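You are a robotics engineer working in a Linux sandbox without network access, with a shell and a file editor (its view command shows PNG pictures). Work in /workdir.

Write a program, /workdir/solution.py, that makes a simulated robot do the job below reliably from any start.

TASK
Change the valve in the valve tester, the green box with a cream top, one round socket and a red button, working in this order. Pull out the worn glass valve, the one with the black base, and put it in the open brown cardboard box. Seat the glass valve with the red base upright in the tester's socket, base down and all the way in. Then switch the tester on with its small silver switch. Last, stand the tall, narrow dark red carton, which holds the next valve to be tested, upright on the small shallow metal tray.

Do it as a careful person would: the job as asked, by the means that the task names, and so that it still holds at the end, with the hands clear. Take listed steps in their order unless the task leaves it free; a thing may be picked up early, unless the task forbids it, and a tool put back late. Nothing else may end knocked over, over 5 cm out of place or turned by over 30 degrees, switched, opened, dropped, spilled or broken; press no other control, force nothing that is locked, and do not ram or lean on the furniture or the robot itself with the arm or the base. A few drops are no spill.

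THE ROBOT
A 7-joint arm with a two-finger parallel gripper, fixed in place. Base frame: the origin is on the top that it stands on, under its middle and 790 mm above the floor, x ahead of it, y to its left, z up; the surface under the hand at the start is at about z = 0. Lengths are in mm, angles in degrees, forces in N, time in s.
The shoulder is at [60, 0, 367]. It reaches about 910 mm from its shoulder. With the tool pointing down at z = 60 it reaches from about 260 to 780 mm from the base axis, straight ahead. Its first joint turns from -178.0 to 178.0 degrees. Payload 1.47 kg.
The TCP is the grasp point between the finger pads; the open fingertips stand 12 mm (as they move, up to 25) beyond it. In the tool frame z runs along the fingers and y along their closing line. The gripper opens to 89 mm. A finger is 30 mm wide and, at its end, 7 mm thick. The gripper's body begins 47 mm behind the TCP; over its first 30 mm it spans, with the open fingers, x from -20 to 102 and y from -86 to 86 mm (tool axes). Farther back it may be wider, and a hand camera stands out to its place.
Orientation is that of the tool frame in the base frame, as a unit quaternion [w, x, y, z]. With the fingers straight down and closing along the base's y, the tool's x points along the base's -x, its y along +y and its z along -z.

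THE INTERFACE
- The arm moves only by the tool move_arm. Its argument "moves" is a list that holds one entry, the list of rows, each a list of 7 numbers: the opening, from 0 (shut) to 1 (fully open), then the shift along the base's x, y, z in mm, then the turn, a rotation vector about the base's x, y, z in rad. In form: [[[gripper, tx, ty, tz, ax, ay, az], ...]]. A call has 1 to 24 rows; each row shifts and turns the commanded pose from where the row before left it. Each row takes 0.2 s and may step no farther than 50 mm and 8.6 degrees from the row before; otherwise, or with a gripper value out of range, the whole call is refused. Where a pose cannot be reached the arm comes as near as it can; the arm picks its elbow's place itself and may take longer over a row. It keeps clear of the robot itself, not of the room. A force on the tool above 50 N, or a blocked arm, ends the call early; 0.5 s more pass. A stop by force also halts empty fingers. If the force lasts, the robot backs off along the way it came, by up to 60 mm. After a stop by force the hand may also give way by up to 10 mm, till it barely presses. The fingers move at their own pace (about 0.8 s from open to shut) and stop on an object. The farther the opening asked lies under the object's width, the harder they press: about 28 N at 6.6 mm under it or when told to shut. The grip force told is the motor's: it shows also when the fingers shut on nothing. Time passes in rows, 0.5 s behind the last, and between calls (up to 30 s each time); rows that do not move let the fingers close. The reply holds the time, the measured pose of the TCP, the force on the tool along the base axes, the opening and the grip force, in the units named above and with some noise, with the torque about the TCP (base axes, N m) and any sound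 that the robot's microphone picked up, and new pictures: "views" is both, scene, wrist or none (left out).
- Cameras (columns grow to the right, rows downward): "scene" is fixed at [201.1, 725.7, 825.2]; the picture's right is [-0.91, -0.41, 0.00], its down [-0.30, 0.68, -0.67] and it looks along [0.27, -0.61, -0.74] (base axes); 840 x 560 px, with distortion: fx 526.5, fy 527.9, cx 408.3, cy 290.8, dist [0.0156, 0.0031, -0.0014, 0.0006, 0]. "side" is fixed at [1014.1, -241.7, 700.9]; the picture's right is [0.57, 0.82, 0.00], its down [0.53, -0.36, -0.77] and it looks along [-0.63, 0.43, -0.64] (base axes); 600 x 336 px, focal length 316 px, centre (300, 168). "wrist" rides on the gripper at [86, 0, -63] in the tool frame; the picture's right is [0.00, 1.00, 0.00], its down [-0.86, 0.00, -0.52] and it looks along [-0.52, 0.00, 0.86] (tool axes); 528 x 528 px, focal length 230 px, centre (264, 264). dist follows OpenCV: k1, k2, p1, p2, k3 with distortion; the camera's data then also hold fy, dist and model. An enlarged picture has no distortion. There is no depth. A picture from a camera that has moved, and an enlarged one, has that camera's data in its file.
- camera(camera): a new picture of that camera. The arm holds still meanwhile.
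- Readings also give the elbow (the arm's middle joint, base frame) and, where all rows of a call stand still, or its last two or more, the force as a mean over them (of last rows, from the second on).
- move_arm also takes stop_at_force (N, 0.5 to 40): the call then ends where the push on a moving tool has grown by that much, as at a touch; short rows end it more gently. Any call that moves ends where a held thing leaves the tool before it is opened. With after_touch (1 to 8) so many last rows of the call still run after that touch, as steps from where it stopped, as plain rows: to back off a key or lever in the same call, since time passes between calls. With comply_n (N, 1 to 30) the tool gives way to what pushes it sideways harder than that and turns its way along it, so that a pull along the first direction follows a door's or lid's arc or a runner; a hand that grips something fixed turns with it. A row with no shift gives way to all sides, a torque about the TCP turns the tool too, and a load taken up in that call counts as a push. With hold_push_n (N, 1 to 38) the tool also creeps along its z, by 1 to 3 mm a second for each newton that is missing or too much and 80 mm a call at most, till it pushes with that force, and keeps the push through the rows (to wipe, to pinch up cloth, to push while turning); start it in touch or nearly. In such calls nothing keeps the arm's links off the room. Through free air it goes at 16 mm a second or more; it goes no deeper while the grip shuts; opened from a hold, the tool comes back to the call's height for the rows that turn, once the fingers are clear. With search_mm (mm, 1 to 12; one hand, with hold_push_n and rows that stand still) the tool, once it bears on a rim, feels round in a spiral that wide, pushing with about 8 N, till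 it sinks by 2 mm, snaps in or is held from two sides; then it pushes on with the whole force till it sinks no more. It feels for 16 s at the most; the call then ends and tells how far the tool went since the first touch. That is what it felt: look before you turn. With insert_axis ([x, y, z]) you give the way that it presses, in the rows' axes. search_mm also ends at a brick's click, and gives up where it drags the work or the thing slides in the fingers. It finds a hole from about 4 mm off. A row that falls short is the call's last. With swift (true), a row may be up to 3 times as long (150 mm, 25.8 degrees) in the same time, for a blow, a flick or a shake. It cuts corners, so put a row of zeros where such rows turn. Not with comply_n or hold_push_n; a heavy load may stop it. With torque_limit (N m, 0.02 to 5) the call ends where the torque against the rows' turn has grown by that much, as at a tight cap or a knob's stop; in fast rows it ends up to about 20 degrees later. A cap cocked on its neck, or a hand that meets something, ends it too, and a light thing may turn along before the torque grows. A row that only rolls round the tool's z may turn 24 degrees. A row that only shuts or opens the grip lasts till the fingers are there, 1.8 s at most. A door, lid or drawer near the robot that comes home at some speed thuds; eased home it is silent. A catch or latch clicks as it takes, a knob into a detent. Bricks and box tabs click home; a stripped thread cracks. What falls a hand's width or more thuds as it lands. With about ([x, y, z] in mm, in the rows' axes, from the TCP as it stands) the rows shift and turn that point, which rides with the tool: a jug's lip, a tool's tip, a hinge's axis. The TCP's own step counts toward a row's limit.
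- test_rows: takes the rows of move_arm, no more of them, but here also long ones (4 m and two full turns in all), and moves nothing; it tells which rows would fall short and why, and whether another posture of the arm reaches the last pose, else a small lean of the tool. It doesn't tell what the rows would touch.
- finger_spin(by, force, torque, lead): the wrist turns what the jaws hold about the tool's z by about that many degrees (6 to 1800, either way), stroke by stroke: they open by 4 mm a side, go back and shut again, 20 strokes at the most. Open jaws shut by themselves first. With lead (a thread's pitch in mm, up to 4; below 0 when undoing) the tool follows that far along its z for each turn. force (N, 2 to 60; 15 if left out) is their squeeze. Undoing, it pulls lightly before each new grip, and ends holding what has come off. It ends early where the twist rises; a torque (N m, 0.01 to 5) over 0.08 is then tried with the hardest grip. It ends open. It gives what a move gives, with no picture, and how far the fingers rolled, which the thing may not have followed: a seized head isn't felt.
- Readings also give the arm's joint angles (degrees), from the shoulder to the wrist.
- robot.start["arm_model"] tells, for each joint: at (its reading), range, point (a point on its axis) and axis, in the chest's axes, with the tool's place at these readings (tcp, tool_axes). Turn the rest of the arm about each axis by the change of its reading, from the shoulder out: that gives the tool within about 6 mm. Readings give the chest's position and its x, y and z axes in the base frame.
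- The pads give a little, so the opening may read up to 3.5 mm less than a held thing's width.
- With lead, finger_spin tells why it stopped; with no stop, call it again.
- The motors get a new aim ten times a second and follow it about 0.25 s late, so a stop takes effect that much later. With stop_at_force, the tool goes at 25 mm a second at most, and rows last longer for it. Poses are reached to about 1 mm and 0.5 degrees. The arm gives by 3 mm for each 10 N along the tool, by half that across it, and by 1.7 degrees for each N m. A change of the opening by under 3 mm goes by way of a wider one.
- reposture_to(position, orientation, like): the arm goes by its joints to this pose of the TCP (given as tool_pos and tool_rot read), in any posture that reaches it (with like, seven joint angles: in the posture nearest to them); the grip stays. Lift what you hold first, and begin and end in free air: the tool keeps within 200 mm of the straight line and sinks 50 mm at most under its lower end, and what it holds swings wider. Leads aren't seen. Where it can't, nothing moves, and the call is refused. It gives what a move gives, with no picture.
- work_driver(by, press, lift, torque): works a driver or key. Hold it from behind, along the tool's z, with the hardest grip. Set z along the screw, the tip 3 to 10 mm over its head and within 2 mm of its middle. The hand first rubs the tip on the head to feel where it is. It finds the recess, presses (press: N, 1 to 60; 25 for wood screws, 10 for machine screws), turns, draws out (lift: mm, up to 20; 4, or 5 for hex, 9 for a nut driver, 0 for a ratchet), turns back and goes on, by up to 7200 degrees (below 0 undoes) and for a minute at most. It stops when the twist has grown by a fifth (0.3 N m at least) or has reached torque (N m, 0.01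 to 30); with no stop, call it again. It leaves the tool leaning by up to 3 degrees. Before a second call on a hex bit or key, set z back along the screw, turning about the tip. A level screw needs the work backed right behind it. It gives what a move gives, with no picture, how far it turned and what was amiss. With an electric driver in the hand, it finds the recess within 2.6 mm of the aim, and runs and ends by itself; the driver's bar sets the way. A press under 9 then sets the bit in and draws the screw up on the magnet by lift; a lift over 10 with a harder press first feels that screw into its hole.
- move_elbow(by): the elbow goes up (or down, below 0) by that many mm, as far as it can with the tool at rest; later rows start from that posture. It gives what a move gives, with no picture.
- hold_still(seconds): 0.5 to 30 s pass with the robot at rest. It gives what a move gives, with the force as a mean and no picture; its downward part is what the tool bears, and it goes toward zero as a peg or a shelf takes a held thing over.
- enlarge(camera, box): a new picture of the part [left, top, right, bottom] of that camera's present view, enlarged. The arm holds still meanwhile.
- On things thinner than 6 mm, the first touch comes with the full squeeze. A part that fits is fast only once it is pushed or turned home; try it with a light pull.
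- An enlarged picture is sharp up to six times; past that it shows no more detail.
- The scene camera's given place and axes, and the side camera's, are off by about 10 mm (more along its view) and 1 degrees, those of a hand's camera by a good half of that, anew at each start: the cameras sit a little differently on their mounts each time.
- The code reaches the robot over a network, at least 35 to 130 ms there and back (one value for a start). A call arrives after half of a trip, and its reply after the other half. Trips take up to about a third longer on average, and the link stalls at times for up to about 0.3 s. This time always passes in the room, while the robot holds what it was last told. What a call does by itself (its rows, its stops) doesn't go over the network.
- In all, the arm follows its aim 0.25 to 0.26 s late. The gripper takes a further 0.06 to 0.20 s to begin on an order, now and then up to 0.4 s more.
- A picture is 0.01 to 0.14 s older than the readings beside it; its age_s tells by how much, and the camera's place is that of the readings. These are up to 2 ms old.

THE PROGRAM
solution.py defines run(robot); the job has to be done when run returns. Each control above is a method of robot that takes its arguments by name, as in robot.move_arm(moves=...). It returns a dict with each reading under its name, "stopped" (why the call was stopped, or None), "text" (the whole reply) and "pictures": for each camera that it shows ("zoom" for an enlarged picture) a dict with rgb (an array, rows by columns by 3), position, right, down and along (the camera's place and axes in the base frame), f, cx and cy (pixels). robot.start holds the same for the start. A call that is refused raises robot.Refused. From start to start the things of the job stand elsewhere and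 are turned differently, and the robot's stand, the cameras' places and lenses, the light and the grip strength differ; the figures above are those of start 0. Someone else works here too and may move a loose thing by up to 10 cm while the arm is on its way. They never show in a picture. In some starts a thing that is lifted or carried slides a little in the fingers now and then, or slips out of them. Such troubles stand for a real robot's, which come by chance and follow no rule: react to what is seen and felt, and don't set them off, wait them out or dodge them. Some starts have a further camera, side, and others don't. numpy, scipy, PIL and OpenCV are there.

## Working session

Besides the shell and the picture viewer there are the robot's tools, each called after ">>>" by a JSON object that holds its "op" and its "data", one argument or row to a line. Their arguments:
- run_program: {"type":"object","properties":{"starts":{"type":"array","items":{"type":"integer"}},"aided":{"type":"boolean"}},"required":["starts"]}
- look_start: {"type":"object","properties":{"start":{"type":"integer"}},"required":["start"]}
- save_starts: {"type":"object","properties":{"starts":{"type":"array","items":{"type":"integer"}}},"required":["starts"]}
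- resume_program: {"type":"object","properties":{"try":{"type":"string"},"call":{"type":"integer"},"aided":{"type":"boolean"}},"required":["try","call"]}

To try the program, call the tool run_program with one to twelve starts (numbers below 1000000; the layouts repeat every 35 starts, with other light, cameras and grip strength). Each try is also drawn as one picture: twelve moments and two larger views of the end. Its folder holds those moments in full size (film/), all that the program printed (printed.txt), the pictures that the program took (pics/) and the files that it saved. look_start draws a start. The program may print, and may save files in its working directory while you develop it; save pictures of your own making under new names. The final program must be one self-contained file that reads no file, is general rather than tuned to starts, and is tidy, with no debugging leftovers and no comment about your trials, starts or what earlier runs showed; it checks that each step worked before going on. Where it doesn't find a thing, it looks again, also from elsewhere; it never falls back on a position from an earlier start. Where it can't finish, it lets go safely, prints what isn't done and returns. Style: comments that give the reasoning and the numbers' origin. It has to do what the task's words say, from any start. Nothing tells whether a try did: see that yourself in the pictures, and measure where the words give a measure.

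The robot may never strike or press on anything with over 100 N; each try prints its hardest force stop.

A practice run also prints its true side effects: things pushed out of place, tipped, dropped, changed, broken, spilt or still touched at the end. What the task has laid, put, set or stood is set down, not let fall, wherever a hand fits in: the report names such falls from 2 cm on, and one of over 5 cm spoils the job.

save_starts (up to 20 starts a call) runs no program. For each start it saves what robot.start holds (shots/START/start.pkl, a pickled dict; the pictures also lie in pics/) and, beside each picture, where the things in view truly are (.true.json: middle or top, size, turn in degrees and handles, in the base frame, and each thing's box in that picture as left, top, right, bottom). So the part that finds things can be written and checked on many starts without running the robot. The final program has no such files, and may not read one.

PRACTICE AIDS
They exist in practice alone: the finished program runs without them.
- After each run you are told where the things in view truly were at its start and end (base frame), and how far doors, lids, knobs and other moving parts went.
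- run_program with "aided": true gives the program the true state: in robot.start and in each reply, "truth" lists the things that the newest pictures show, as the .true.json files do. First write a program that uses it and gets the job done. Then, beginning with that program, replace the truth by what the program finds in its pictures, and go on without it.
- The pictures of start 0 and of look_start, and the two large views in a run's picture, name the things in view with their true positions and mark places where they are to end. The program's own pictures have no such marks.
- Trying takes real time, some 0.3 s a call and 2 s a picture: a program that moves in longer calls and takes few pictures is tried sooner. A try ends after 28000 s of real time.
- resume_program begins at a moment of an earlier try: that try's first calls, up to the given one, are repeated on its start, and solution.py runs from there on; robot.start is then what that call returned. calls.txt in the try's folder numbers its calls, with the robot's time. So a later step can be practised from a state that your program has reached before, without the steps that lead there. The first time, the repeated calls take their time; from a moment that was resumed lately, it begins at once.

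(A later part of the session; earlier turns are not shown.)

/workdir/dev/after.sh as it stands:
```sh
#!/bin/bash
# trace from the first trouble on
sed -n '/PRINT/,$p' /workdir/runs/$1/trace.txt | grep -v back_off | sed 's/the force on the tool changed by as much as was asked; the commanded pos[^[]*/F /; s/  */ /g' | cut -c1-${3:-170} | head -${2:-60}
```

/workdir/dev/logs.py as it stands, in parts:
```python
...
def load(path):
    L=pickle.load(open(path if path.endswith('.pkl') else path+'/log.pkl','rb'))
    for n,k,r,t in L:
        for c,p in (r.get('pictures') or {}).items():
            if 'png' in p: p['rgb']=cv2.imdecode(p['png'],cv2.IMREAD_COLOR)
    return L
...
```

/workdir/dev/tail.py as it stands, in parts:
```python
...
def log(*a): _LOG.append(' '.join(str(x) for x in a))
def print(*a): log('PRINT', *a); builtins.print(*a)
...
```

>>> {"op": "run_program", "data": {
  "starts": [175,176,179,184,185,190,192,194],
  "aided": true
}}

```text
start 175: the program ran to its end; ended at 514 s after 241 calls; force stops 0; side effects: none; picture: runs/024_start175/film.png
truly, at the start (base frame, mm): power valve middle [732.0, -53.0, 105.0], turned -45.0 degrees; mailing carton middle [406.0, 449.0, 50.0], turned -66.0 degrees; power valve middle [515.0, 223.0, 41.0], turned -153.0 degrees; valve tester socket top [732.0, -53.0, 63.0], turned -135.0 degrees; valve tester power switch middle [753.0, 68.0, 72.0], turned to -0.0 degrees (shut 0.0, open 50.0); boxed power valve middle [625.0, 99.0, 48.0], turned 45.0 degrees; parts tray middle [691.0, 161.0, 7.0], turned -42.0 degrees; metronome pendulum catch middle [446.0, 148.0, 202.0], turned to -0.0 degrees (shut 0.0, open 70.0); metronome pendulum middle [441.0, 153.0, 131.0], turned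 to 0.0 degrees (shut -28.0, open 28.0); metronome middle [471.0, 123.0, 105.0], turned -135.0 degrees; metronome winding key middle [424.0, 70.0, 40.0], turned to -0.0 degrees (shut 0.0, open 360.0); soldering iron middle [412.0, 12.0, 43.0], turned -135.0 degrees; jack plug with its wire hooked on middle [235.0, -128.0, 88.0], turned -135.0 degrees; spring vice sprung jaw middle [218.0, -135.0, 77.0], slid to 0.5 (shut 0.0, open 16.0); solder wire dispenser middle [371.0, -102.0, 31.0], turned -135.0 degrees
truly, at the end (base frame, mm): power valve middle [411.0, 445.0, 47.0], turned 46.0 degrees; mailing carton middle [406.0, 449.0, 50.0], turned -66.0 degrees; power valve middle [596.0, 154.0, 15.0], turned 26.0 degrees; valve tester socket top [732.0, -53.0, 63.0], turned -135.0 degrees; valve tester power switch middle [753.0, 68.0, 72.0], turned to -0.0 degrees (shut 0.0, open 50.0); boxed power valve middle [627.0, 96.0, 48.0], turned 40.0 degrees; parts tray middle [691.0, 161.0, 7.0], turned -42.0 degrees; metronome pendulum catch middle [446.0, 148.0, 202.0], turned to -0.0 degrees (shut 0.0, open 70.0); metronome pendulum middle [440.0, 153.0, 131.0], turned to -0.0 degrees (shut -28.0, open 28.0); metronome middle [471.0, 123.0, 105.0], turned -135.0 degrees; metronome winding key middle [424.0, 70.0, 40.0], turned to -0.0 degrees (shut 0.0, open 360.0); soldering iron middle [412.0, 12.0, 43.0], turned -135.0 degrees; valve tester test button middle [714.0, 35.0, 63.0], slid to -0.0 (shut 0.0, open 2.0); radio microphone pack middle [651.0, 290.0, 28.0], turned -135.0 degrees; battery meter test button middle [724.0, 229.0, 29.0], slid to -0.0 (shut 0.0, open 2.0); radio microphone pack middle [598.0, 343.0, 28.0], turned -135.0 degrees
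truly, parts that move: valve tester power switch turns from 0 (shut) to 50 (open) degrees: -0 at the start, -0 to -0 on the way, -0 at the end; metronome pendulum catch turns from 0 (shut) to 70 (open) degrees: -0 at the start, -0 to -0 on the way, -0 at the end; metronome pendulum turns from -28 (shut) to 28 (open) degrees: 0 at the start, 0 to 0 on the way, -0 at the end; metronome winding key turns from 0 (shut) to 360 (open) degrees: -0 at the start, -0 to -0 on the way, -0 at the end; spring vice sprung jaw slides from 0 (shut) to 16 (open) mm: 0.5 at the start, 0.5 to 0.5 on the way, 0.5 at the end; soldering station heat knob turns from 0 (shut) to 270 (open) degrees: 0 at the start, 0 to 0 on the way, 0 at the end; soldering station power switch turns from 0 (shut) to 50 (open) degrees: -0 at the start, -0 to -0 on the way, -0 at the end; valve tester test button slides from 0 (shut) to 2 (open) mm: -0 at the start, -0 to -0 on the way, -0 at the end
Trying again: the valve with the red base is no longer where it was
Trying again: the valve with the red base slipped out of the fingers
Trying again: the valve with the red base slipped out of the fingers
Trying again: the valve with the red base slipped out of the fingers
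Trying again: the valve with the red base is no longer where it was
Trying again: the valve with the red base is no longer where it was
Trying again: stopped in row 6: the force on the tool changed by as much as was asked; the commanded pose now lies on the row's line, as far along as the tool got
Not done: seating the new valve; switching the tester on; standing the carton on the tray

start 176: the program ran to its end; ended at 514 s after 256 calls; force stops 0; side effects: none; picture: runs/024_start176/film.png
truly, at the start (base frame, mm): power valve middle [732.0, -53.0, 105.0], turned -45.0 degrees; mailing carton middle [430.0, 479.0, 50.0], turned -64.0 degrees; power valve middle [322.0, 342.0, 41.0], turned 58.0 degrees; valve tester socket top [732.0, -53.0, 63.0], turned -135.0 degrees; valve tester power switch middle [753.0, 68.0, 72.0], turned to -0.0 degrees (shut 0.0, open 50.0); boxed power valve middle [593.0, 222.0, 48.0], turned -59.0 degrees; parts tray middle [691.0, 161.0, 7.0], turned -42.0 degrees; metronome pendulum catch middle [446.0, 148.0, 202.0], turned to -0.0 degrees (shut 0.0, open 70.0); metronome pendulum middle [440.0, 154.0, 131.0], turned to 0.0 degrees (shut -28.0, open 28.0); metronome middle [471.0, 123.0, 105.0], turned -135.0 degrees; metronome winding key middle [424.0, 71.0, 40.0], turned to -0.0 degrees (shut 0.0, open 360.0); radio microphone pack middle [597.0, 343.0, 28.0], turned -135.0 degrees; radio microphone pack middle [650.0, 290.0, 28.0], turned -135.0 degrees; soldering iron middle [412.0, 13.0, 43.0], turned -135.0 degrees
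truly, at the end (base frame, mm): power valve middle [433.0, 477.0, 47.0], turned 47.0 degrees; mailing carton middle [430.0, 479.0, 50.0], turned -64.0 degrees; power valve middle [731.0, -51.0, 105.0], turned 4.0 degrees; valve tester socket top [732.0, -53.0, 63.0], turned -135.0 degrees; valve tester power switch middle [760.0, 60.0, 72.0], turned to 50.0 degrees (shut 0.0, open 50.0); boxed power valve middle [692.0, 161.0, 50.0], turned -46.0 degrees; parts tray middle [691.0, 161.0, 7.0], turned -42.0 degrees; metronome pendulum catch middle [446.0, 148.0, 202.0], turned to -0.0 degrees (shut 0.0, open 70.0); metronome pendulum middle [440.0, 154.0, 131.0], turned to 0.0 degrees (shut -28.0, open 28.0); metronome middle [471.0, 123.0, 105.0], turned -135.0 degrees; metronome winding key middle [424.0, 71.0, 40.0], turned to -0.0 degrees (shut 0.0, open 360.0); soldering iron middle [412.0, 13.0, 43.0], turned -135.0 degrees; valve tester test button middle [714.0, 36.0, 63.0], slid to -0.0 (shut 0.0, open 2.0); radio microphone pack middle [650.0, 290.0, 28.0], turned -135.0 degrees; battery meter test button middle [724.0, 229.0, 29.0], slid to -0.0 (shut 0.0, open 2.0); radio microphone pack middle [597.0, 343.0, 28.0], turned -135.0 degrees
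truly, parts that move: valve tester power switch turns from 0 (shut) to 50 (open) degrees: -0 at the start, -0 to 50 on the way, 50 at the end; metronome pendulum catch turns from 0 (shut) to 70 (open) degrees: -0 at the start, -0 to -0 on the way, -0 at the end; metronome pendulum turns from -28 (shut) to 28 (open) degrees: 0 at the start, 0 to 0 on the way, 0 at the end; metronome winding key turns from 0 (shut) to 360 (open) degrees: -0 at the start, -0 to -0 on the way, -0 at the end; soldering station power switch turns from 0 (shut) to 50 (open) degrees: -0 at the start, -0 to -0 on the way, -0 at the end; soldering station heat knob turns from 0 (shut) to 270 (open) degrees: 0 at the start, 0 to 0 on the way, 0 at the end; valve tester test button slides from 0 (shut) to 2 (open) mm: -0 at the start, -0 to -0 on the way, -0 at the end; battery meter test button slides from 0 (shut) to 2 (open) mm: -0 at the start, -0 to -0 on the way, -0 at the end
Trying again: the valve with the red base is no longer where it was
Trying again: the dark red carton is no longer where it was
Trying again: the dark red carton slipped out of the fingers
All steps are done.

start 179: the program ran to its end; ended at 367 s after 163 calls; force stops 0; side effects: valve broken; picture: runs/024_start179/film.png
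truly, at the start (base frame, mm): power valve middle [734.0, -90.0, 101.0], turned -99.0 degrees; mailing carton middle [603.0, 615.0, 50.0], turned 41.0 degrees; power valve middle [578.0, 74.0, 41.0], turned 134.0 degrees; valve tester socket top [697.0, -88.0, 63.0], turned -135.0 degrees; valve tester power switch middle [717.0, 32.0, 72.0], turned to -0.0 degrees (shut 0.0, open 50.0); boxed power valve middle [411.0, 328.0, 48.0], turned 43.0 degrees; parts tray middle [655.0, 125.0, 7.0], turned -42.0 degrees; metronome pendulum catch middle [410.0, 113.0, 202.0], turned to -0.0 degrees (shut 0.0, open 70.0); metronome pendulum middle [405.0, 118.0, 131.0], turned to 0.0 degrees (shut -28.0, open 28.0); metronome middle [436.0, 88.0, 105.0], turned -135.0 degrees; radio microphone pack middle [562.0, 308.0, 28.0], turned -135.0 degrees; metronome winding key middle [389.0, 35.0, 40.0], turned to -0.0 degrees (shut 0.0, open 360.0)
truly, at the end (base frame, mm): power valve middle [6464.0, 4415.0, -60830.0], turned -179.0 degrees; mailing carton middle [603.0, 615.0, 50.0], turned 41.0 degrees; power valve middle [578.0, 74.0, 41.0], turned 134.0 degrees; valve tester socket top [697.0, -88.0, 63.0], turned -135.0 degrees; valve tester power switch middle [717.0, 32.0, 72.0], turned to -0.0 degrees (shut 0.0, open 50.0); boxed power valve middle [411.0, 328.0, 48.0], turned 43.0 degrees; parts tray middle [655.0, 125.0, 7.0], turned -42.0 degrees; radio microphone pack middle [562.0, 308.0, 28.0], turned -135.0 degrees; radio microphone pack middle [612.0, 357.0, 28.0], turned -135.0 degrees; metronome pendulum catch middle [410.0, 113.0, 202.0], turned to -0.0 degrees (shut 0.0, open 70.0); radio microphone pack middle [615.0, 255.0, 28.0], turned -135.0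 degrees; radio microphone pack middle [665.0, 304.0, 28.0], turned -135.0 degrees; metronome pendulum middle [405.0, 118.0, 131.0], turned to 0.0 degrees (shut -28.0, open 28.0); yellow test lead second plug middle [671.0, 411.0, 8.0], turned -137.0 degrees; yellow test lead first plug middle [721.0, 460.0, 8.0], turned -137.0 degrees; battery meter test button middle [689.0, 194.0, 29.0], slid to -0.0 (shut 0.0, open 2.0)
truly, parts that move: valve tester power switch turns from 0 (shut) to 50 (open) degrees: -0 at the start, -0 to -0 on the way, -0 at the end; metronome pendulum catch turns from 0 (shut) to 70 (open) degrees: -0 at the start, -0 to -0 on the way, -0 at the end; metronome pendulum turns from -28 (shut) to 28 (open) degrees: 0 at the start, 0 to 0 on the way, 0 at the end; metronome winding key turns from 0 (shut) to 360 (open) degrees: -0 at the start, -0 to -0 on the way, -0 at the end; soldering station heat knob turns from 0 (shut) to 270 (open) degrees: 0 at the start, 0 to 0 on the way, 0 at the end; valve tester test button slides from 0 (shut) to 2 (open) mm: -0 at the start, -0 to -0 on the way, -0 at the end; soldering station power switch turns from 0 (shut) to 50 (open) degrees: -0 at the start, -0 to -0 on the way, -0 at the end; battery meter test button slides from 0 (shut) to 2 (open) mm: -0 at the start, -0 to -0 on the way, -0 at the end
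Trying again: the valve with the black base slipped out of the fingers
Giving up: the valve with the black base isn't found
Not done: putting the worn valve in the box; seating the new valve; switching the tester on; standing the carton on the tray

start 184: the program ran to its end; ended at 361 s after 183 calls; force stops 0; side effects: none; picture: runs/024_start184/film.png
truly, at the start (base frame, mm): power valve middle [767.0, -17.0, 105.0], turned -45.0 degrees; mailing carton middle [390.0, 382.0, 50.0], turned -117.0 degrees; power valve middle [525.0, 275.0, 41.0], turned 106.0 degrees; valve tester socket top [767.0, -17.0, 63.0], turned -135.0 degrees; valve tester power switch middle [788.0, 103.0, 72.0], turned to -0.0 degrees (shut 0.0, open 50.0); boxed power valve middle [649.0, 251.0, 48.0], turned -169.0 degrees; parts tray middle [726.0, 196.0, 7.0], turned -42.0 degrees; metronome pendulum catch middle [481.0, 184.0, 202.0], turned to -0.0 degrees (shut 0.0, open 70.0); metronome pendulum middle [476.0, 189.0, 131.0], turned to 0.0 degrees (shut -28.0, open 28.0); metronome middle [507.0, 158.0, 105.0], turned -135.0 degrees; metronome winding key middle [459.0, 106.0, 40.0], turned to -0.0 degrees (shut 0.0, open 360.0); soldering iron middle [447.0, 48.0, 43.0], turned -135.0 degrees; jack plug with its wire hooked on middle [270.0, -92.0, 88.0], turned -135.0 degrees; spring vice sprung jaw middle [254.0, -100.0, 77.0], slid to 0.5 (shut 0.0, open 16.0); solder wire dispenser middle [406.0, -67.0, 31.0], turned -135.0 degrees
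truly, at the end (base frame, mm): power valve middle [397.0, 390.0, 21.0], turned 99.0 degrees; mailing carton middle [390.0, 382.0, 50.0], turned -117.0 degrees; power valve middle [769.0, -17.0, 105.0], turned 73.0 degrees; valve tester socket top [767.0, -17.0, 63.0], turned -135.0 degrees; valve tester power switch middle [796.0, 95.0, 72.0], turned to 50.0 degrees (shut 0.0, open 50.0); boxed power valve middle [726.0, 197.0, 50.0], turned -134.0 degrees; parts tray middle [726.0, 196.0, 7.0], turned -42.0 degrees; metronome pendulum catch middle [481.0, 184.0, 202.0], turned to -0.0 degrees (shut 0.0, open 70.0); metronome pendulum middle [476.0, 189.0, 131.0], turned to 0.0 degrees (shut -28.0, open 28.0); metronome middle [507.0, 158.0, 105.0], turned -135.0 degrees; metronome winding key middle [459.0, 106.0, 40.0], turned to -0.0 degrees (shut 0.0, open 360.0); soldering iron middle [447.0, 48.0, 43.0], turned -135.0 degrees; valve tester test button middle [750.0, 71.0, 63.0], slid to -0.0 (shut 0.0, open 2.0); soldering iron cord middle [616.0, -41.0, 11.0]; soldering station power switch middle [612.0, -119.0, 64.0], turned to -0.0 degrees (shut 0.0, open 50.0); radio microphone pack middle [686.0, 326.0, 28.0], turned -135.0 degrees
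truly, parts that move: valve tester power switch turns from 0 (shut) to 50 (open) degrees: -0 at the start, -0 to 50 on the way, 50 at the end; metronome pendulum catch turns from 0 (shut) to 70 (open) degrees: -0 at the start, -0 to -0 on the way, -0 at the end; metronome pendulum turns from -28 (shut) to 28 (open) degrees: 0 at the start, 0 to 0 on the way, 0 at the end; metronome winding key turns from 0 (shut) to 360 (open) degrees: -0 at the start, -0 to -0 on the way, -0 at the end; spring vice sprung jaw slides from 0 (shut) to 16 (open) mm: 0.5 at the start, 0.5 to 0.5 on the way, 0.5 at the end; soldering station heat knob turns from 0 (shut) to 270 (open) degrees: 0 at the start, 0 to 0 on the way, 0 at the end; soldering station power switch turns from 0 (shut) to 50 (open) degrees: -0 at the start, -0 to -0 on the way, -0 at the end; battery meter test button slides from 0 (shut) to 2 (open) mm: -0 at the start, -0 to -0 on the way, -0 at the end
Trying again: the valve with the black base slipped out of the fingers
Trying again: the cardboard box is no longer where it was
Trying again: the valve with the red base is no longer where it was
All steps are done.

start 185: the program ran to its end; ended at 358 s after 188 calls; force stops 0; side effects: none; picture: runs/024_start185/film.png
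truly, at the start (base frame, mm): power valve middle [732.0, -53.0, 105.0], turned -45.0 degrees; mailing carton middle [359.0, 431.0, 50.0], turned -33.0 degrees; power valve middle [455.0, 268.0, 41.0], turned 163.0 degrees; valve tester socket top [732.0, -53.0, 63.0], turned -135.0 degrees; valve tester power switch middle [753.0, 68.0, 72.0], turned to -0.0 degrees (shut 0.0, open 50.0); boxed power valve middle [646.0, 75.0, 48.0], turned 114.0 degrees; parts tray middle [691.0, 161.0, 7.0], turned -42.0 degrees; metronome pendulum catch middle [446.0, 148.0, 202.0], turned to -0.0 degrees (shut 0.0, open 70.0); metronome pendulum middle [440.0, 154.0, 131.0], turned to 0.0 degrees (shut -28.0, open 28.0); metronome middle [471.0, 123.0, 105.0], turned -135.0 degrees; metronome winding key middle [424.0, 71.0, 40.0], turned to -0.0 degrees (shut 0.0, open 360.0); soldering iron middle [412.0, 13.0, 43.0], turned -135.0 degrees; jack plug with its wire hooked on middle [235.0, -128.0, 88.0], turned -135.0 degrees
truly, at the end (base frame, mm): power valve middle [363.0, 430.0, 47.0], turned 55.0 degrees; mailing carton middle [359.0, 431.0, 50.0], turned -33.0 degrees; power valve middle [733.0, -50.0, 105.0], turned -146.0 degrees; valve tester socket top [732.0, -53.0, 63.0], turned -135.0 degrees; valve tester power switch middle [760.0, 60.0, 72.0], turned to 50.0 degrees (shut 0.0, open 50.0); boxed power valve middle [692.0, 161.0, 50.0], turned -136.0 degrees; parts tray middle [691.0, 161.0, 7.0], turned -42.0 degrees; metronome pendulum catch middle [446.0, 148.0, 202.0], turned to -0.0 degrees (shut 0.0, open 70.0); metronome pendulum middle [440.0, 154.0, 131.0], turned to 0.0 degrees (shut -28.0, open 28.0); metronome middle [471.0, 123.0, 105.0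], turned -135.0 degrees; metronome winding key middle [424.0, 71.0, 40.0], turned to -0.0 degrees (shut 0.0, open 360.0); soldering iron middle [412.0, 13.0, 43.0], turned -135.0 degrees; valve tester test button middle [714.0, 36.0, 63.0], slid to -0.0 (shut 0.0, open 2.0); radio microphone pack middle [650.0, 290.0, 28.0], turned -135.0 degrees; battery meter test button middle [724.0, 229.0, 29.0], slid to -0.0 (shut 0.0, open 2.0); radio microphone pack middle [597.0, 343.0, 28.0], turned -135.0 degrees
truly, parts that move: valve tester power switch turns from 0 (shut) to 50 (open) degrees: -0 at the start, -0 to 50 on the way, 50 at the end; metronome pendulum catch turns from 0 (shut) to 70 (open) degrees: -0 at the start, -0 to -0 on the way, -0 at the end; metronome pendulum turns from -28 (shut) to 28 (open) degrees: 0 at the start, 0 to 0 on the way, 0 at the end; metronome winding key turns from 0 (shut) to 360 (open) degrees: -0 at the start, -0 to -0 on the way, -0 at the end; soldering station power switch turns from 0 (shut) to 50 (open) degrees: -0 at the start, -0 to -0 on the way, -0 at the end; soldering station heat knob turns from 0 (shut) to 270 (open) degrees: 0 at the start, 0 to 0 on the way, 0 at the end; valve tester test button slides from 0 (shut) to 2 (open) mm: -0 at the start, -0 to -0 on the way, -0 at the end; spring vice sprung jaw slides from 0 (shut) to 16 (open) mm: 0.5 at the start, 0.5 to 0.5 on the way, 0.5 at the end
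Trying again: the valve with the red base slipped out of the fingers
Trying again: the dark red carton is no longer where it was
Trying again: the metal tray is no longer where it was
All steps are done.

start 190: the program ran to its end; ended at 572 s after 316 calls; force stops 0; side effects: none; picture: runs/024_start190/film.png
truly, at the start (base frame, mm): power valve middle [732.0, -53.0, 105.0], turned -45.0 degrees; mailing carton middle [357.0, 368.0, 50.0], turned 102.0 degrees; power valve middle [615.0, 43.0, 41.0], turned -85.0 degrees; valve tester socket top [732.0, -53.0, 63.0], turned -135.0 degrees; valve tester power switch middle [753.0, 68.0, 72.0], turned to -0.0 degrees (shut 0.0, open 50.0); boxed power valve middle [584.0, 268.0, 48.0], turned -52.0 degrees; parts tray middle [691.0, 161.0, 7.0], turned -42.0 degrees; metronome pendulum catch middle [446.0, 148.0, 202.0], turned to -0.0 degrees (shut 0.0, open 70.0); metronome pendulum middle [440.0, 154.0, 131.0], turned to 0.0 degrees (shut -28.0, open 28.0); metronome middle [471.0, 123.0, 105.0], turned -135.0 degrees; metronome winding key middle [424.0, 71.0, 40.0], turned to -0.0 degrees (shut 0.0, open 360.0); radio microphone pack middle [597.0, 343.0, 28.0], turned -135.0 degrees; soldering iron middle [412.0, 13.0, 43.0], turned -135.0 degrees
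truly, at the end (base frame, mm): power valve middle [355.0, 358.0, 47.0], turned 43.0 degrees; mailing carton middle [357.0, 368.0, 50.0], turned 102.0 degrees; power valve middle [730.0, -53.0, 105.0], turned -44.0 degrees; valve tester socket top [732.0, -53.0, 63.0], turned -135.0 degrees; valve tester power switch middle [760.0, 60.0, 72.0], turned to 50.0 degrees (shut 0.0, open 50.0); boxed power valve middle [695.0, 164.0, 50.0], turned -135.0 degrees; parts tray middle [694.0, 164.0, 7.0], turned -44.0 degrees; metronome pendulum catch middle [446.0, 148.0, 202.0], turned to -0.0 degrees (shut 0.0, open 70.0); metronome pendulum middle [440.0, 154.0, 131.0], turned to 0.0 degrees (shut -28.0, open 28.0); metronome middle [471.0, 123.0, 105.0], turned -135.0 degrees; metronome winding key middle [424.0, 71.0, 40.0], turned to -0.0 degrees (shut 0.0, open 360.0); soldering iron middle [412.0, 13.0, 43.0], turned -135.0 degrees; valve tester test button middle [714.0, 36.0, 63.0], slid to -0.0 (shut 0.0, open 2.0); radio microphone pack middle [650.0, 290.0, 28.0], turned -135.0 degrees; battery meter test button middle [724.0, 229.0, 29.0], slid to -0.0 (shut 0.0, open 2.0); radio microphone pack middle [597.0, 343.0, 28.0], turned -135.0 degrees
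truly, parts that move: valve tester power switch turns from 0 (shut) to 50 (open) degrees: -0 at the start, -0 to 50 on the way, 50 at the end; metronome pendulum catch turns from 0 (shut) to 70 (open) degrees: -0 at the start, -0 to -0 on the way, -0 at the end; metronome pendulum turns from -28 (shut) to 28 (open) degrees: 0 at the start, 0 to 0 on the way, 0 at the end; metronome winding key turns from 0 (shut) to 360 (open) degrees: -0 at the start, -0 to -0 on the way, -0 at the end; soldering station power switch turns from 0 (shut) to 50 (open) degrees: -0 at the start, -0 to -0 on the way, -0 at the end; soldering station heat knob turns from 0 (shut) to 270 (open) degrees: 0 at the start, 0 to 0 on the way, 0 at the end; valve tester test button slides from 0 (shut) to 2 (open) mm: -0 at the start, -0 to -0 on the way, -0 at the end; spring vice sprung jaw slides from 0 (shut) to 16 (open) mm: 0.5 at the start, 0.5 to 0.5 on the way, 0.5 at the end
Trying again: the cardboard box is no longer where it was
Trying again: the valve with the red base is no longer where it was
Trying again: the dark red carton slipped out of the fingers
Trying again: the metal tray is no longer where it was
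All steps are done.

start 192: the program ran to its end; ended at 377 s after 193 calls; force stops 0; side effects: none; picture: runs/024_start192/film.png
truly, at the start (base frame, mm): power valve middle [732.0, -13.0, 101.0], turned -39.0 degrees; mailing carton middle [461.0, 409.0, 50.0], turned 40.0 degrees; power valve middle [372.0, 195.0, 41.0], turned -34.0 degrees; valve tester socket top [732.0, -53.0, 63.0], turned -135.0 degrees; valve tester power switch middle [753.0, 68.0, 72.0], turned to -0.0 degrees (shut 0.0, open 50.0); boxed power valve middle [631.0, 61.0, 48.0], turned -36.0 degrees; parts tray middle [691.0, 161.0, 7.0], turned -42.0 degrees; metronome pendulum catch middle [446.0, 148.0, 202.0], turned to -0.0 degrees (shut 0.0, open 70.0); metronome pendulum middle [440.0, 154.0, 131.0], turned to 0.0 degrees (shut -28.0, open 28.0); soldering iron middle [412.0, 13.0, 43.0], turned -135.0 degrees; soldering station power switch middle [577.0, -155.0, 64.0], turned to -0.0 degrees (shut 0.0, open 50.0); metronome middle [471.0, 123.0, 105.0], turned -135.0 degrees; soldering station heat knob middle [527.0, -209.0, 62.0], turned to 0.0 degrees (shut 0.0, open 270.0); metronome winding key middle [424.0, 71.0, 40.0], turned to -0.0 degrees (shut 0.0, open 360.0); solder wire dispenser middle [371.0, -102.0, 31.0], turned -135.0 degrees; soldering iron cord middle [581.0, -77.0, 11.0]
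truly, at the end (base frame, mm): power valve middle [446.0, 415.0, 47.0], turned -31.0 degrees; mailing carton middle [461.0, 409.0, 50.0], turned 40.0 degrees; power valve middle [734.0, -52.0, 105.0], turned -54.0 degrees; valve tester socket top [732.0, -53.0, 63.0], turned -135.0 degrees; valve tester power switch middle [760.0, 60.0, 72.0], turned to 50.0 degrees (shut 0.0, open 50.0); boxed power valve middle [691.0, 161.0, 50.0], turned 44.0 degrees; parts tray middle [691.0, 161.0, 7.0], turned -42.0 degrees; metronome pendulum catch middle [446.0, 148.0, 202.0], turned to -0.0 degrees (shut 0.0, open 70.0); metronome pendulum middle [440.0, 154.0, 131.0], turned to 0.0 degrees (shut -28.0, open 28.0); metronome middle [471.0, 123.0, 105.0], turned -135.0 degrees; metronome winding key middle [424.0, 71.0, 40.0], turned to -0.0 degrees (shut 0.0, open 360.0); soldering iron middle [412.0, 13.0, 43.0], turned -135.0 degrees; valve tester test button middle [714.0, 36.0, 63.0], slid to -0.0 (shut 0.0, open 2.0); radio microphone pack middle [650.0, 290.0, 28.0], turned -135.0 degrees; battery meter test button middle [724.0, 229.0, 29.0], slid to -0.0 (shut 0.0, open 2.0); radio microphone pack middle [597.0, 343.0, 28.0], turned -135.0 degrees
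truly, parts that move: valve tester power switch turns from 0 (shut) to 50 (open) degrees: -0 at the start, -0 to 50 on the way, 50 at the end; metronome pendulum catch turns from 0 (shut) to 70 (open) degrees: -0 at the start, -0 to -0 on the way, -0 at the end; metronome pendulum turns from -28 (shut) to 28 (open) degrees: 0 at the start, 0 to 0 on the way, 0 at the end; soldering station power switch turns from 0 (shut) to 50 (open) degrees: -0 at the start, -0 to -0 on the way, -0 at the end; soldering station heat knob turns from 0 (shut) to 270 (open) degrees: 0 at the start, 0 to 0 on the way, 0 at the end; metronome winding key turns from 0 (shut) to 360 (open) degrees: -0 at the start, -0 to -0 on the way, -0 at the end; valve tester test button slides from 0 (shut) to 2 (open) mm: -0 at the start, -0 to -0 on the way, -0 at the end; battery meter test button slides from 0 (shut) to 2 (open) mm: -0 at the start, -0 to -0 on the way, -0 at the end
Trying again: the valve with the red base slipped out of the fingers
All steps are done.

start 194: the program ran to its end; ended at 567 s after 292 calls; force stops 0; side effects: none; picture: runs/024_start194/film.png
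truly, at the start (base frame, mm): power valve middle [769.0, -51.0, 101.0], turned 10.0 degrees; mailing carton middle [382.0, 464.0, 50.0], turned 49.0 degrees; power valve middle [621.0, 109.0, 41.0], turned -92.0 degrees; valve tester socket top [732.0, -53.0, 63.0], turned -135.0 degrees; valve tester power switch middle [753.0, 68.0, 72.0], turned to -0.0 degrees (shut 0.0, open 50.0); boxed power valve middle [444.0, 265.0, 48.0], turned -79.0 degrees; parts tray middle [691.0, 161.0, 7.0], turned -42.0 degrees; metronome pendulum catch middle [446.0, 148.0, 202.0], turned to -0.0 degrees (shut 0.0, open 70.0); metronome pendulum middle [440.0, 154.0, 131.0], turned to 0.0 degrees (shut -28.0, open 28.0); metronome middle [471.0, 123.0, 105.0], turned -135.0 degrees; soldering iron middle [412.0, 13.0, 43.0], turned -135.0 degrees; metronome winding key middle [424.0, 71.0, 40.0], turned to -0.0 degrees (shut 0.0, open 360.0); soldering station power switch middle [577.0, -155.0, 64.0], turned to -0.0 degrees (shut 0.0, open 50.0); valve tester test button middle [714.0, 36.0, 63.0], slid to -0.0 (shut 0.0, open 2.0); soldering iron cord middle [581.0, -77.0, 11.0]; soldering station heat knob middle [527.0, -209.0, 62.0], turned to 0.0 degrees (shut 0.0, open 270.0)
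truly, at the end (base frame, mm): power valve middle [380.0, 458.0, 21.0], turned -91.0 degrees; mailing carton middle [382.0, 464.0, 50.0], turned 49.0 degrees; power valve middle [734.0, -54.0, 105.0], turned -148.0 degrees; valve tester socket top [732.0, -53.0, 63.0], turned -135.0 degrees; valve tester power switch middle [760.0, 60.0, 72.0], turned to 50.0 degrees (shut 0.0, open 50.0); boxed power valve middle [692.0, 163.0, 50.0], turned -46.0 degrees; parts tray middle [691.0, 161.0, 7.0], turned -42.0 degrees; metronome pendulum catch middle [446.0, 148.0, 202.0], turned to -0.0 degrees (shut 0.0, open 70.0); metronome pendulum middle [440.0, 154.0, 131.0], turned to 0.0 degrees (shut -28.0, open 28.0); metronome middle [471.0, 123.0, 105.0], turned -135.0 degrees; metronome winding key middle [424.0, 71.0, 40.0], turned to -0.0 degrees (shut 0.0, open 360.0); soldering iron middle [412.0, 13.0, 43.0], turned -135.0 degrees; valve tester test button middle [714.0, 36.0, 63.0], slid to -0.0 (shut 0.0, open 2.0); radio microphone pack middle [650.0, 290.0, 28.0], turned -135.0 degrees; battery meter test button middle [724.0, 229.0, 29.0], slid to -0.0 (shut 0.0, open 2.0); radio microphone pack middle [597.0, 343.0, 28.0], turned -135.0 degrees
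truly, parts that move: valve tester power switch turns from 0 (shut) to 50 (open) degrees: -0 at the start, -0 to 50 on the way, 50 at the end; metronome pendulum catch turns from 0 (shut) to 70 (open) degrees: -0 at the start, -0 to -0 on the way, -0 at the end; metronome pendulum turns from -28 (shut) to 28 (open) degrees: 0 at the start, 0 to 0 on the way, 0 at the end; metronome winding key turns from 0 (shut) to 360 (open) degrees: -0 at the start, -0 to -0 on the way, -0 at the end; soldering station power switch turns from 0 (shut) to 50 (open) degrees: -0 at the start, -0 to -0 on the way, -0 at the end; valve tester test button slides from 0 (shut) to 2 (open) mm: -0 at the start, -0 to -0 on the way, -0 at the end; soldering station heat knob turns from 0 (shut) to 270 (open) degrees: 0 at the start, 0 to 0 on the way, 0 at the end; battery meter test button slides from 0 (shut) to 2 (open) mm: -0 at the start, -0 to -0 on the way, -0 at the end
Trying again: the valve with the black base slipped out of the fingers
Trying again: the cardboard box is no longer where it was
Trying again: the arm falls short of its aim
Trying again: the dark red carton is no longer where it was
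Trying again: the dark red carton slipped out of the fingers
Trying again: the dark red carton slipped out of the fingers
Trying again: the metal tray is no longer where it was
Trying again: the dark red carton slipped out of the fingers
All steps are done.
```

```bash
cd /workdir; grep HOOK runs/024_start175/trace.txt; dev/after.sh 024_start175 120 210 | grep -v "^ fit"
```

```text
HOOK (<class '<run_path>.RedValve'>, np.float64(0.0), np.float64(23.716916823000957))
HOOK moved Carton [-23.7 -43.1   0. ] 0
HOOK moved RedValve [-95.5  29.6   0. ] 0
PRINT Trying again: the valve with the red base is no longer where it was
[66-65 t143 c0.6] recognise(RedValve, Plan) -> RedValve[515.9 223. 0. ] y0 t0 err[ 0.9 -0. -0.5] tt0 
[66-65 t143 c0.5] plan_take(RedValve[515.9 223. 0. ] y0 t0, Tester[735.5 -14.5 0. ] y-135 t0) -> (10.12, [515.9 223. 53. 26.1 -10. ]) 
[67-68 t151 c0.1] confirm(RedValve) -> [-1.4 -0.1 0. ] 
[73-74 t159 c0.1] confirm(RedValve) -> [-0.5 -0.1 0. ] 
[66-81 t167 c3.3] take(RedValve, [515.9 223. 53. 26.1 -10. ]) -> None 
PRINT Trying again: the valve with the red base slipped out of the fingers
[98-97 t202 c3.1] recognise(RedValve, Plan) -> RedValve[532.8 249.9 15.5] y0 t90 err[-0.9 0. 0.5] tt91 
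[98-97 t202 c0.1] plan_take(RedValve[532.8 249.9 15.5] y0 t90, Tester[735.5 -14.5 0. ] y-135 t0) -> (inf, None) 
[98-97 t202 c0.4] plan_take(RedValve[532.8 249.9 15.5] y0 t90, Bench[494.1 238. 0. ] y29 t0) -> (99.16, [488.8 236.4 28.1 17. 0. ]) 
[99-100 t217 c0.1] confirm(RedValve) -> [-0.2 0.4 0. ] 
 STOP 108 stopped in row 6: the held thing left the tool; the commanded pose is now the measured one [489.3, 236.6, 91.5] [0.2, 0.1, -0.1] 0.0
[98-108 t230 c2.5] take(RedValve, [488.8 236.4 28.1 17. 0. ]) -> ! 
PRINT Trying again: the valve with the red base slipped out of the fingers
[122-121 t256 c2.3] recognise(RedValve, Plan) -> RedValve[528.3 249. 15.5] y0 t90 err[-0.3 -0.3 0.5] tt91 
[122-121 t256 c0.1] plan_take(RedValve[528.3 249. 15.5] y0 t90, Tester[735.5 -14.5 0. ] y-135 t0) -> (inf, None) 
[122-121 t256 c0.2] plan_take(RedValve[528.3 249. 15.5] y0 t90, Bench[489.7 236.7 0. ] y29 t0) -> (97.48, [498.7 239.6 36.1 17.7 0. ]) 
[123-124 t268 c0.1] confirm(RedValve) -> [-0.1 0.2 0. ] 
[122-130 t278 c0.1] take(RedValve, [498.7 239.6 36.1 17.7 0. ]) -> None 
 STOP 136 stopped in row 2: F [551.6, 222.3, 34.3] [-0.3, 0.7, 1.1] 30.5
[134-137 t292 c0.0] lower([550.9 221. 35.1 173.7 0. ], Bench[489.7 236.7 0. ] y29 t0) -> True [ 1.4 0.1 -0.7] gap 12
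[131-139 t295 c0.4] put(Bench[489.7 236.7 0. ] y29 t0) -> True 
[156-155 t328 c3.8] recognise(RedValve, Plan) -> RedValve[519.2 210. 15.5] y0 t90 err[1.5 1. 0.5] tt91 
[156-155 t328 c0.1] plan_take(RedValve[519.2 210. 15.5] y0 t90, Tester[735.5 -14.5 0. ] y-135 t0) -> (18.05, [575. 205.9 40.1 -4.2 -25. ]) 
[157-158 t341 c0.1] confirm(RedValve) -> [-0.7 0.1 0. ] 
[156-165 t352 c0.2] take(RedValve, [575. 205.9 40.1 -4.2 -25. ]) -> None 
 STOP 166 stopped in row 8: the held thing left the tool; the commanded pose is now the measured one [610.1, 139.8, 210.0] [0.6, -1.5, -0.2] 0.1
 SOUND 166 ['heard: thud']
[166-166 t354 c0.0] put(Tester[735.5 -14.5 0. ] y-135 t0) -> ! 
PRINT Trying again: the valve with the red base slipped out of the fingers
[179-178 t375 c2.5] recognise(RedValve, Plan) -> None 
[189-188 t397 c1.5] recognise(RedValve, Plan) -> RedValve[795.8 65.8 60. ] y0 t0 err[199.8 -88.2 85.5] tt91 
[189-188 t397 c0.2] plan_take(RedValve[795.8 65.8 60. ] y0 t0, Tester[735.5 -14.5 0. ] y-135 t0) -> (5.09, [795.8 65.8 113. 15.1 10. ]) 
[190-191 t408 c0.1] confirm(RedValve) -> ! 
[189-191 t408 c1.8] take(RedValve, [795.8 65.8 113. 15.1 10. ]) -> ! 
PRINT Trying again: the valve with the red base is no longer where it was
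[203-202 t422 c2.3] recognise(RedValve, Plan) -> None 
[217-216 t452 c3.4] recognise(RedValve, Plan) -> RedValve[574. 187.7 15.5] y0 t90 err[-0.3 -0.5 0.5] tt91 
[217-216 t452 c0.2] plan_take(RedValve[574. 187.7 15.5] y0 t90, Tester[735.5 -14.5 0. ] y-135 t0) -> (38.57, [598.6 148.9 31.1 -57.6 -15. ]) 
[218-219 t465 c0.1] confirm(RedValve) -> ! 
[217-219 t465 c0.2] take(RedValve, [598.6 148.9 31.1 -57.6 -15. ]) -> ! 
PRINT Trying again: the valve with the red base is no longer where it was
[231-230 t484 c3.9] recognise(RedValve, Plan) -> RedValve[573.9 187.4 15.5] y0 t90 err[ 0.2 -0.4 0.5] tt91 
[231-230 t484 c0.3] plan_take(RedValve[573.9 187.4 15.5] y0 t90, Tester[735.5 -14.5 0. ] y-135 t0) -> (47.32, [599.2 149. 31.1 -56.6 -15. ]) 
[232-233 t500 c0.1] confirm(RedValve) -> [0. 0. 0.] 
 STOP 237 stopped in row 6: F [598.4, 148.2, 57.3] [-0.8, -0.2, 0.3] 41.2
[231-238 t507 c0.2] take(RedValve, [599.2 149. 31.1 -56.6 -15. ]) -> ! 
PRINT Trying again: stopped in row 6: F 
PRINT Not done: seating the new valve; switching the tester on; standing the carton on the tray
real 1153 clock 514
```

```bash
cd /workdir; grep HOOK runs/024_start194/trace.txt; dev/after.sh 024_start194 140 210 | grep -v "^ fit"
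```

```text
HOOK (<class '<run_path>.WornValve'>, np.float64(0.0), np.float64(-13.446588336322415))
HOOK moved Box [-55.2 -50.8   0. ] 0
HOOK moved Tray [-88.2  37.8   0. ] 6
HOOK moved Carton [-19.1  46.    0. ] 8
PRINT Trying again: the valve with the black base slipped out of the fingers
[64-63 t130 c3.5] recognise(WornValve, Plan) -> WornValve[784. -43.9 75.5] y0 t90 err[0.2 0.6 0.5] tt91 
[64-63 t130 c1.2] plan_take(WornValve[784. -43.9 75.5] y0 t90, Box[324.2 412.4 0. ] y49 t0) -> (64.60, [836.8 -25.2 99.7 19.4 20. ]) 
[65-66 t143 c0.1] confirm(WornValve) -> [-1. -0. 0.] 
[64-78 t159 c0.2] take(WornValve, [836.8 -25.2 99.7 19.4 20. ]) -> None 
[80-80 t169 c0.1] confirm(Box) -> ! 
[79-80 t169 c4.6] put(Box[324.2 412.4 0. ] y49 t0) -> ! 
PRINT Trying again: the cardboard box is no longer where it was
[92-91 t188 c2.1] recognise(Box, Plan) -> Box[379. 464. 0.] y49 t0 err[-3. 0. 0.] tt0 
[93-93 t200 c0.1] confirm(Box) -> [0. 0.6 0. ] 
[95-95 t203 c0.0] lower([373.7 476. 44.4 95.6 20.1], Box[379. 464.7 0. ] y49 t0) -> ! [ 2.9 3.8 100.4] gap 19
[92-95 t203 c2.5] put(Box[379. 464. 0.] y49 t0) -> ! 
PRINT Trying again: the arm falls short of its aim
[98-98 t210 c0.1] confirm(Box) -> [ 4.3 -3.5 0. ] 
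 STOP 102 stopped in row 12: the force on the tool changed by as much as was asked; the commanded po [394.2, 459.1, 48.2] [-0.6, 0.4, -0.7] 28.3
[100-103 t220 c0.0] lower([395.3 458.1 44.4 5. 20.1], Box[383.3 461.1 0. ] y49 t0) -> True [-1.1 1. 3.4] gap 19
[97-106 t224 c2.3] put(Box[379. 464.7 0. ] y49 t0) -> True 
[107-106 t224 c0.4] plan_take(RedValve[622. 108.3 0. ] y0 t0, Tester[735.5 -13.8 0. ] y-135 t0) -> (5.85, [622. 108.3 53. 50.9 10. ]) 
[108-109 t229 c0.1] confirm(RedValve) -> [-1.7 0.7 0. ] 
[114-115 t236 c0.1] confirm(RedValve) -> [ 0.3 -0.1 0. ] 
[107-121 t242 c0.2] take(RedValve, [622. 108.3 53. 50.9 10. ]) -> None 
[123-123 t246 c0.1] confirm(Tester) -> [0.2 0. 0. ] 
 grip first 0.98 best 0.98 RedValve[733.2 -51.8 135. ] y176 t0 err[-0.7 0.3 -0.5] tt0
[124-125 t247 c1.8] check_grip() -> None RedValve[733.5 -51.9 135.4] y176 t0 err[-0.5 0.2 -0.1] tt0
 STOP 131 stopped in row 4: F [733.7, -53.4, 116.8] [-0.8, 0.9, 0.7] 27.8
[127-132 t258 c0.0] lower([731.9 -52.7 116.9 -4.5 9.9], Tester[735.7 -13.8 0. ] y-135 t0) -> True [ 1.8 -0.7 -0.1] gap 14
[135-136 t261 c0.1] confirm(RedValve) -> [ 1.8 -0.9 0. ] 
[122-136 t261 c2.1] put(Tester[735.5 -13.8 0. ] y-135 t0) -> True 
[141-141 t276 c0.1] confirm(Tester) -> [-0.3 0.3 0. ] 
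 SOUND 148 ['heard: click']
 display 0.10
[137-153 t294 c5.0] switch_on(0) -> True 
[154-153 t294 c0.6] plan_take(Carton[425. 310.8 0. ] y20 t0, Tray[601.6 199.1 0. ] y144 t0) -> (35.97, [425. 310.8 85. 109.5 20. ]) 
[155-155 t303 c0.1] confirm(Carton) -> ! 
[154-155 t303 c3.8] take(Carton, [425. 310.8 85. 109.5 20. ]) -> ! 
PRINT Trying again: the dark red carton is no longer where it was
[171-170 t330 c0.8] recognise(Carton, Plan) -> Carton[444.2 264.8 0. ] y11 t0 err[ 0.2 -0.2 -0.5] tt0 
[171-170 t330 c0.2] plan_take(Carton[444.2 264.8 0. ] y11 t0, Tray[601.6 199.1 0. ] y144 t0) -> (4.56, [444.2 264.8 67. 101. 0. ]) 
[172-172 t344 c0.1] confirm(Carton) -> [-0.2 0.1 0. ] 
[177-177 t351 c0.1] confirm(Carton) -> [-0.1 0.1 0. ] 
[171-182 t357 c3.4] take(Carton, [444.2 264.8 67. 101. 0. ]) -> None 
 STOP 183 stopped in row 7: the held thing left the tool; the commanded pose is now the measured one [519.9, 233.5, 183.9] [0.1, -0.6, -0.1] 0.0
[183-183 t359 c0.1] put(Tray[601.6 199.1 0. ] y144 t0) -> ! 
PRINT Trying again: the dark red carton slipped out of the fingers
[197-196 t382 c1.1] recognise(Carton, Plan) -> Carton[446.3 265.9 0. ] y11 t0 err[ 0.3 -0.1 -0.5] tt0 
[197-196 t382 c0.2] plan_take(Carton[446.3 265.9 0. ] y11 t0, Tray[601.6 199.1 0. ] y144 t0) -> (3.52, [446.3 265.9 67. 100.9 10. ]) 
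[198-198 t398 c0.1] confirm(Carton) -> [-0.3 -0. 0. ] 
[205-205 t407 c0.1] confirm(Carton) -> [-0.1 0.1 0. ] 
[197-210 t413 c3.4] take(Carton, [446.3 265.9 67. 100.9 10. ]) -> None 
 STOP 211 stopped in row 10: the held thing left the tool; the commanded pose is now the measured on [599.3, 199.5, 180.8] [-0.7, 0.9, -0.1] 0.0
 SOUND 211 ['heard: thud']
[211-211 t416 c0.1] put(Tray[601.6 199.1 0. ] y144 t0) -> ! 
PRINT Trying again: the dark red carton slipped out of the fingers
[228-227 t440 c0.8] recognise(Carton, Plan) -> Carton[515.5 240.1 0. ] y79 t0 err[ 0.5 0.1 -0.5] tt0 
[228-227 t440 c0.4] plan_take(Carton[515.5 240.1 0. ] y79 t0, Tray[601.6 199.1 0. ] y144 t0) -> (7.36, [ 515.5 240.1 67. -100.6 28. ]) 
[229-229 t454 c0.1] confirm(Carton) -> [-0.1 -0.7 0. ] 
[234-234 t461 c0.1] confirm(Carton) -> [-1.2 -5.9 0. ] 
[228-239 t467 c3.3] take(Carton, [ 515.5 240.1 67. -100.6 28. ]) -> None 
[241-241 t471 c0.1] confirm(Tray) -> ! 
[240-241 t471 c0.2] put(Tray[601.6 199.1 0. ] y144 t0) -> ! 
PRINT Trying again: the metal tray is no longer where it was
[253-252 t489 c3.5] recognise(Tray, Plan) -> Tray[690.3 160.8 0. ] y138 t0 err[-0.7 -0.2 -0. ] tt0 
 STOP 253 stopped in row 7: the held thing left the tool; the commanded pose is now the measured one [690.7, 161.6, 157.7] [-0.3, -0.5, -0.1] 0.0
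 SOUND 253 ['heard: thud']
[253-253 t502 c0.1] put(Tray[690.3 160.8 0. ] y138 t0) -> ! 
PRINT Trying again: the dark red carton slipped out of the fingers
[267-266 t521 c0.7] recognise(Carton, Plan) -> Carton[626.3 133.7 0. ] y31 t0 err[ 0.3 -0.3 -0.5] tt0 
[267-266 t521 c0.3] plan_take(Carton[626.3 133.7 0. ] y31 t0, Tray[690.3 160.8 0. ] y138 t0) -> (2.51, [626.3 133.7 67. 31.1 10. ]) 
[268-268 t531 c0.1] confirm(Carton) -> [0.1 0.1 0. ] 
[273-273 t538 c0.1] confirm(Carton) -> [-0.6 -0.1 0. ] 
[267-277 t543 c0.2] take(Carton, [626.3 133.7 67. 31.1 10. ]) -> None 
[279-279 t547 c0.1] confirm(Tray) -> [0. 0.5 0. ] 
 grip first 0.80 best 0.87 Carton[689.7 160.2 89.7] y134 t0 err[-0.2 -0.5 0.1] tt0
[280-280 t548 c1.2] check_grip() -> None Carton[689.5 160.7 89.4] y134 t0 err[-0.4 -0.2 -0.1] tt0
 STOP 285 stopped in row 3: F [691.0, 163.7, 69.7] [-0.1, 0.1, 0.2] 37.8
[282-286 t558 c0.0] lower([690.2 161.5 69.5 -45.6 10. ], Tray[690.4 161.3 0. ] y138 t0) -> True [0.8 2.1 0.2] gap 29
[289-289 t562 c0.1] confirm(Carton) -> [1.4 1.8 0. ] 
[278-289 t562 c1.6] put(Tray[690.3 160.8 0. ] y138 t0) -> True 
PRINT All steps are done.
real 1260 clock 567
```

```bash
cd /workdir; python3 - <<'E'
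import pickle,numpy as np
from scipy.spatial.transform import Rotation as R
L=pickle.load(open('runs/024_start194/log.pkl','rb'))
for i in range(78,101):
    n,k,r,t=L[i]
    if 'tool_rot' not in r: continue
    w,x,y,z=r['tool_rot']; A=R.from_quat([x,y,z,w]).as_matrix()
    m=np.array(k['moves'][0]) if 'moves' in k else np.zeros((1,7))
    print(i,t,len(m),r['tool_pos'],'yaw %.1f pitch %.1f roll %.1f'%(np.degrees(np.arctan2(A[1,1],A[0,1]))+90,np.degrees(np.arctan2(A[2,0],-A[2,2])),np.degrees(np.arcsin(A[2,1]))),r['joint angles'],(r['stopped'] or '')[:60], [l for l in r['text'].split('\n') if 'short' in l or 'reach' in l])
E
```

```text
78 take_WornValve 6 [834.8, -24.0, 169.1] yaw 19.4 pitch 20.1 roll -0.1 [-9.7, 62.4, 12.0, 54.3, -2.9, 45.4, -23.6]  []
79 put 21 [319.1, 424.7, 157.3] yaw 97.6 pitch 20.2 roll -0.1 [8.6, 21.9, 45.5, 135.9, -2.6, 14.5, -45.2]  []
80 confirm_Box 2 [318.1, 425.0, 156.6] yaw 97.8 pitch 20.2 roll -0.0 [8.6, 21.9, 45.5, 135.9, -2.6, 14.4, -45.3]  []
81 back_off 2 [317.1, 424.1, 182.5] yaw 97.8 pitch 20.2 roll -0.0 [3.4, 17.9, 51.5, 135.9, 1.5, 18.5, -47.5]  []
82 look_at 8 [280.0, 344.8, 198.4] yaw 57.4 pitch 26.1 roll 0.0 [-2.2, -13.0, 71.4, 155.6, 65.6, 6.8, -50.0]  []
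83 look_at 2 [280.0, 345.3, 198.5] yaw 57.6 pitch 26.1 roll -0.0 [-2.2, -13.0, 71.4, 155.6, 65.5, 6.8, -50.0]  []
84 look_at 5 [218.6, 377.5, 199.9] yaw 67.5 pitch 23.2 roll -0.5 [1.6, -18.2, 75.0, 154.1, 62.4, 15.0, -46.7]  []
85 look_at 2 [218.9, 377.4, 200.0] yaw 67.5 pitch 23.2 roll -0.5 [1.6, -18.2, 75.0, 154.1, 62.4, 15.0, -46.7]  []
86 look_at 7 [232.3, 355.4, 174.0] yaw 44.7 pitch 53.5 roll -0.4 [-51.8, -30.7, 139.2, 169.8, 26.3, -53.1, 30.2]  []
87 look_at 2 [232.8, 355.4, 174.1] yaw 44.6 pitch 53.6 roll -0.3 [-51.7, -30.7, 139.1, 169.8, 26.3, -53.0, 30.2]  []
88 look_at 4 [309.5, 306.7, 173.9] yaw 31.1 pitch 53.5 roll -0.3 [-61.4, -32.3, 135.6, 170.0, 24.7, -52.0, 33.2]  []
89 look_at 2 [309.2, 307.1, 173.8] yaw 31.1 pitch 53.5 roll -0.3 [-61.3, -32.3, 135.6, 170.0, 24.8, -52.0, 33.2]  []
90 look_at 6 [339.6, 307.8, 198.9] yaw 38.7 pitch 31.5 roll -0.3 [-40.3, -1.6, 106.4, 153.2, 80.6, -12.6, -55.6]  ["out of reach, approached as far as the arm can: row 5 (row 5: the arm can't take that pose from this posture; short by 2.0 mm and 5.0 degrees)"]
91 look_at 2 [339.7, 307.6, 198.9] yaw 38.6 pitch 31.6 roll -0.1 [-40.4, -1.7, 106.5, 153.2, 80.6, -12.7, -55.5]  []
92 put 9 [376.4, 481.1, 158.0] yaw 86.8 pitch 28.7 roll 0.2 [-85.5, -32.9, 137.9, 118.2, 80.2, 33.0, -94.0]  []
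93 confirm_Box 2 [376.1, 481.0, 157.6] yaw 86.6 pitch 28.6 roll 0.2 [-85.4, -33.0, 137.9, 118.2, 80.2, 32.9, -93.9]  []
94 put 1 [376.1, 481.0, 157.7] yaw 86.6 pitch 28.6 roll 0.2 [-85.4, -33.0, 137.9, 118.2, 80.2, 32.9, -93.9]  []
95 lower 2 [376.6, 479.8, 144.8] yaw 86.6 pitch 28.6 roll 0.2 [-86.3, -34.7, 138.9, 117.8, 82.9, 32.8, -96.1]  []
96 back_off 3 [376.7, 479.6, 186.0] yaw 87.0 pitch 28.4 roll -0.0 [-83.5, -29.1, 135.2, 119.1, 73.7, 33.8, -89.1]  []
97 put 11 [390.5, 463.7, 160.0] yaw 5.9 pitch 20.4 roll 0.1 [-59.8, -57.2, 112.0, 113.0, 56.2, 40.5, 20.0]  []
98 confirm_Box 2 [390.2, 463.8, 159.8] yaw 6.0 pitch 20.3 roll 0.1 [-59.8, -57.1, 112.1, 113.1, 56.3, 40.4, 19.8]  []
99 put 1 [394.8, 459.7, 160.2] yaw 5.4 pitch 20.1 roll -0.2 [-60.4, -56.9, 112.0, 113.3, 56.6, 40.4, 19.7]  []
100 lower 2 [395.9, 458.6, 147.5] yaw 5.3 pitch 20.2 roll -0.2 [-61.4, -57.7, 113.6, 113.2, 57.9, 39.1, 19.1]  []
```

```bash
cd /workdir; python3 - <<'E'
import glob,pickle,numpy as np,collections
keys=collections.Counter()
for d in sorted(glob.glob('runs/01[2-9]*')+glob.glob('runs/02*')):
    try: L=pickle.load(open(d+'/log.pkl','rb')); L[0][3]
    except Exception: continue
    for i,(n,k,r,t) in enumerate(L[1:],1):
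        for kk in r: keys[''.join(c for c in kk if not c.isdigit())]+=1
        ls=[l for l in r['text'].split('\n') if 'reach' in l or 'short' in l]
        if ls: print(d[5:],i,t,len(k['moves'][0]) if 'moves' in k else n,r['stopped'] and r['stopped'][:30],ls[0][48:200])
print(keys)
E
```

```text
019_start81 124 look_at move_elbow None row 1
019_start81 178 look_at move_elbow None row 1
020_start157 123 take_Carton 22 None row 18 (row 18: joint 6 at its end (1 is at the shoulder); short by 6.0 mm and 6.0 degrees)
024_start175 145 look_at move_elbow None row 1
024_start175 210 look_at move_elbow None row 1
024_start192 80 look_at move_elbow None row 1
024_start194 90 look_at 6 None row 5 (row 5: the arm can't take that pose from this posture; short by 2.0 mm and 5.0 degrees)
024_start194 160 look_at move_elbow None row 1
Counter({'stopped': 13269, 'text': 13269, 'pictures': 13269, 'clock': 12904, 'tool_pos': 12904, 'tool_rot': 12904, 'force': 12904, 'ft_torque': 12904, 'width': 12904, 'grasp_force': 12904, 'joint angles': 12904, 'elbow': 12904, 'chest position': 12904, 'chest axes': 12904, "joints allow a turn about the tool's z of": 12751, 'truth': 12304, 'mean force': 5505, 'stopped in row ': 393, '. times; it has an f, cx and cy of its own': 365, 'heard': 90, 'hardest press of base, trunk or arm so far': 27, 'stops so far': 27, 'the forearm leant on something, up to  N': 8, 'out of reach, approached as far as the arm can': 8})
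```

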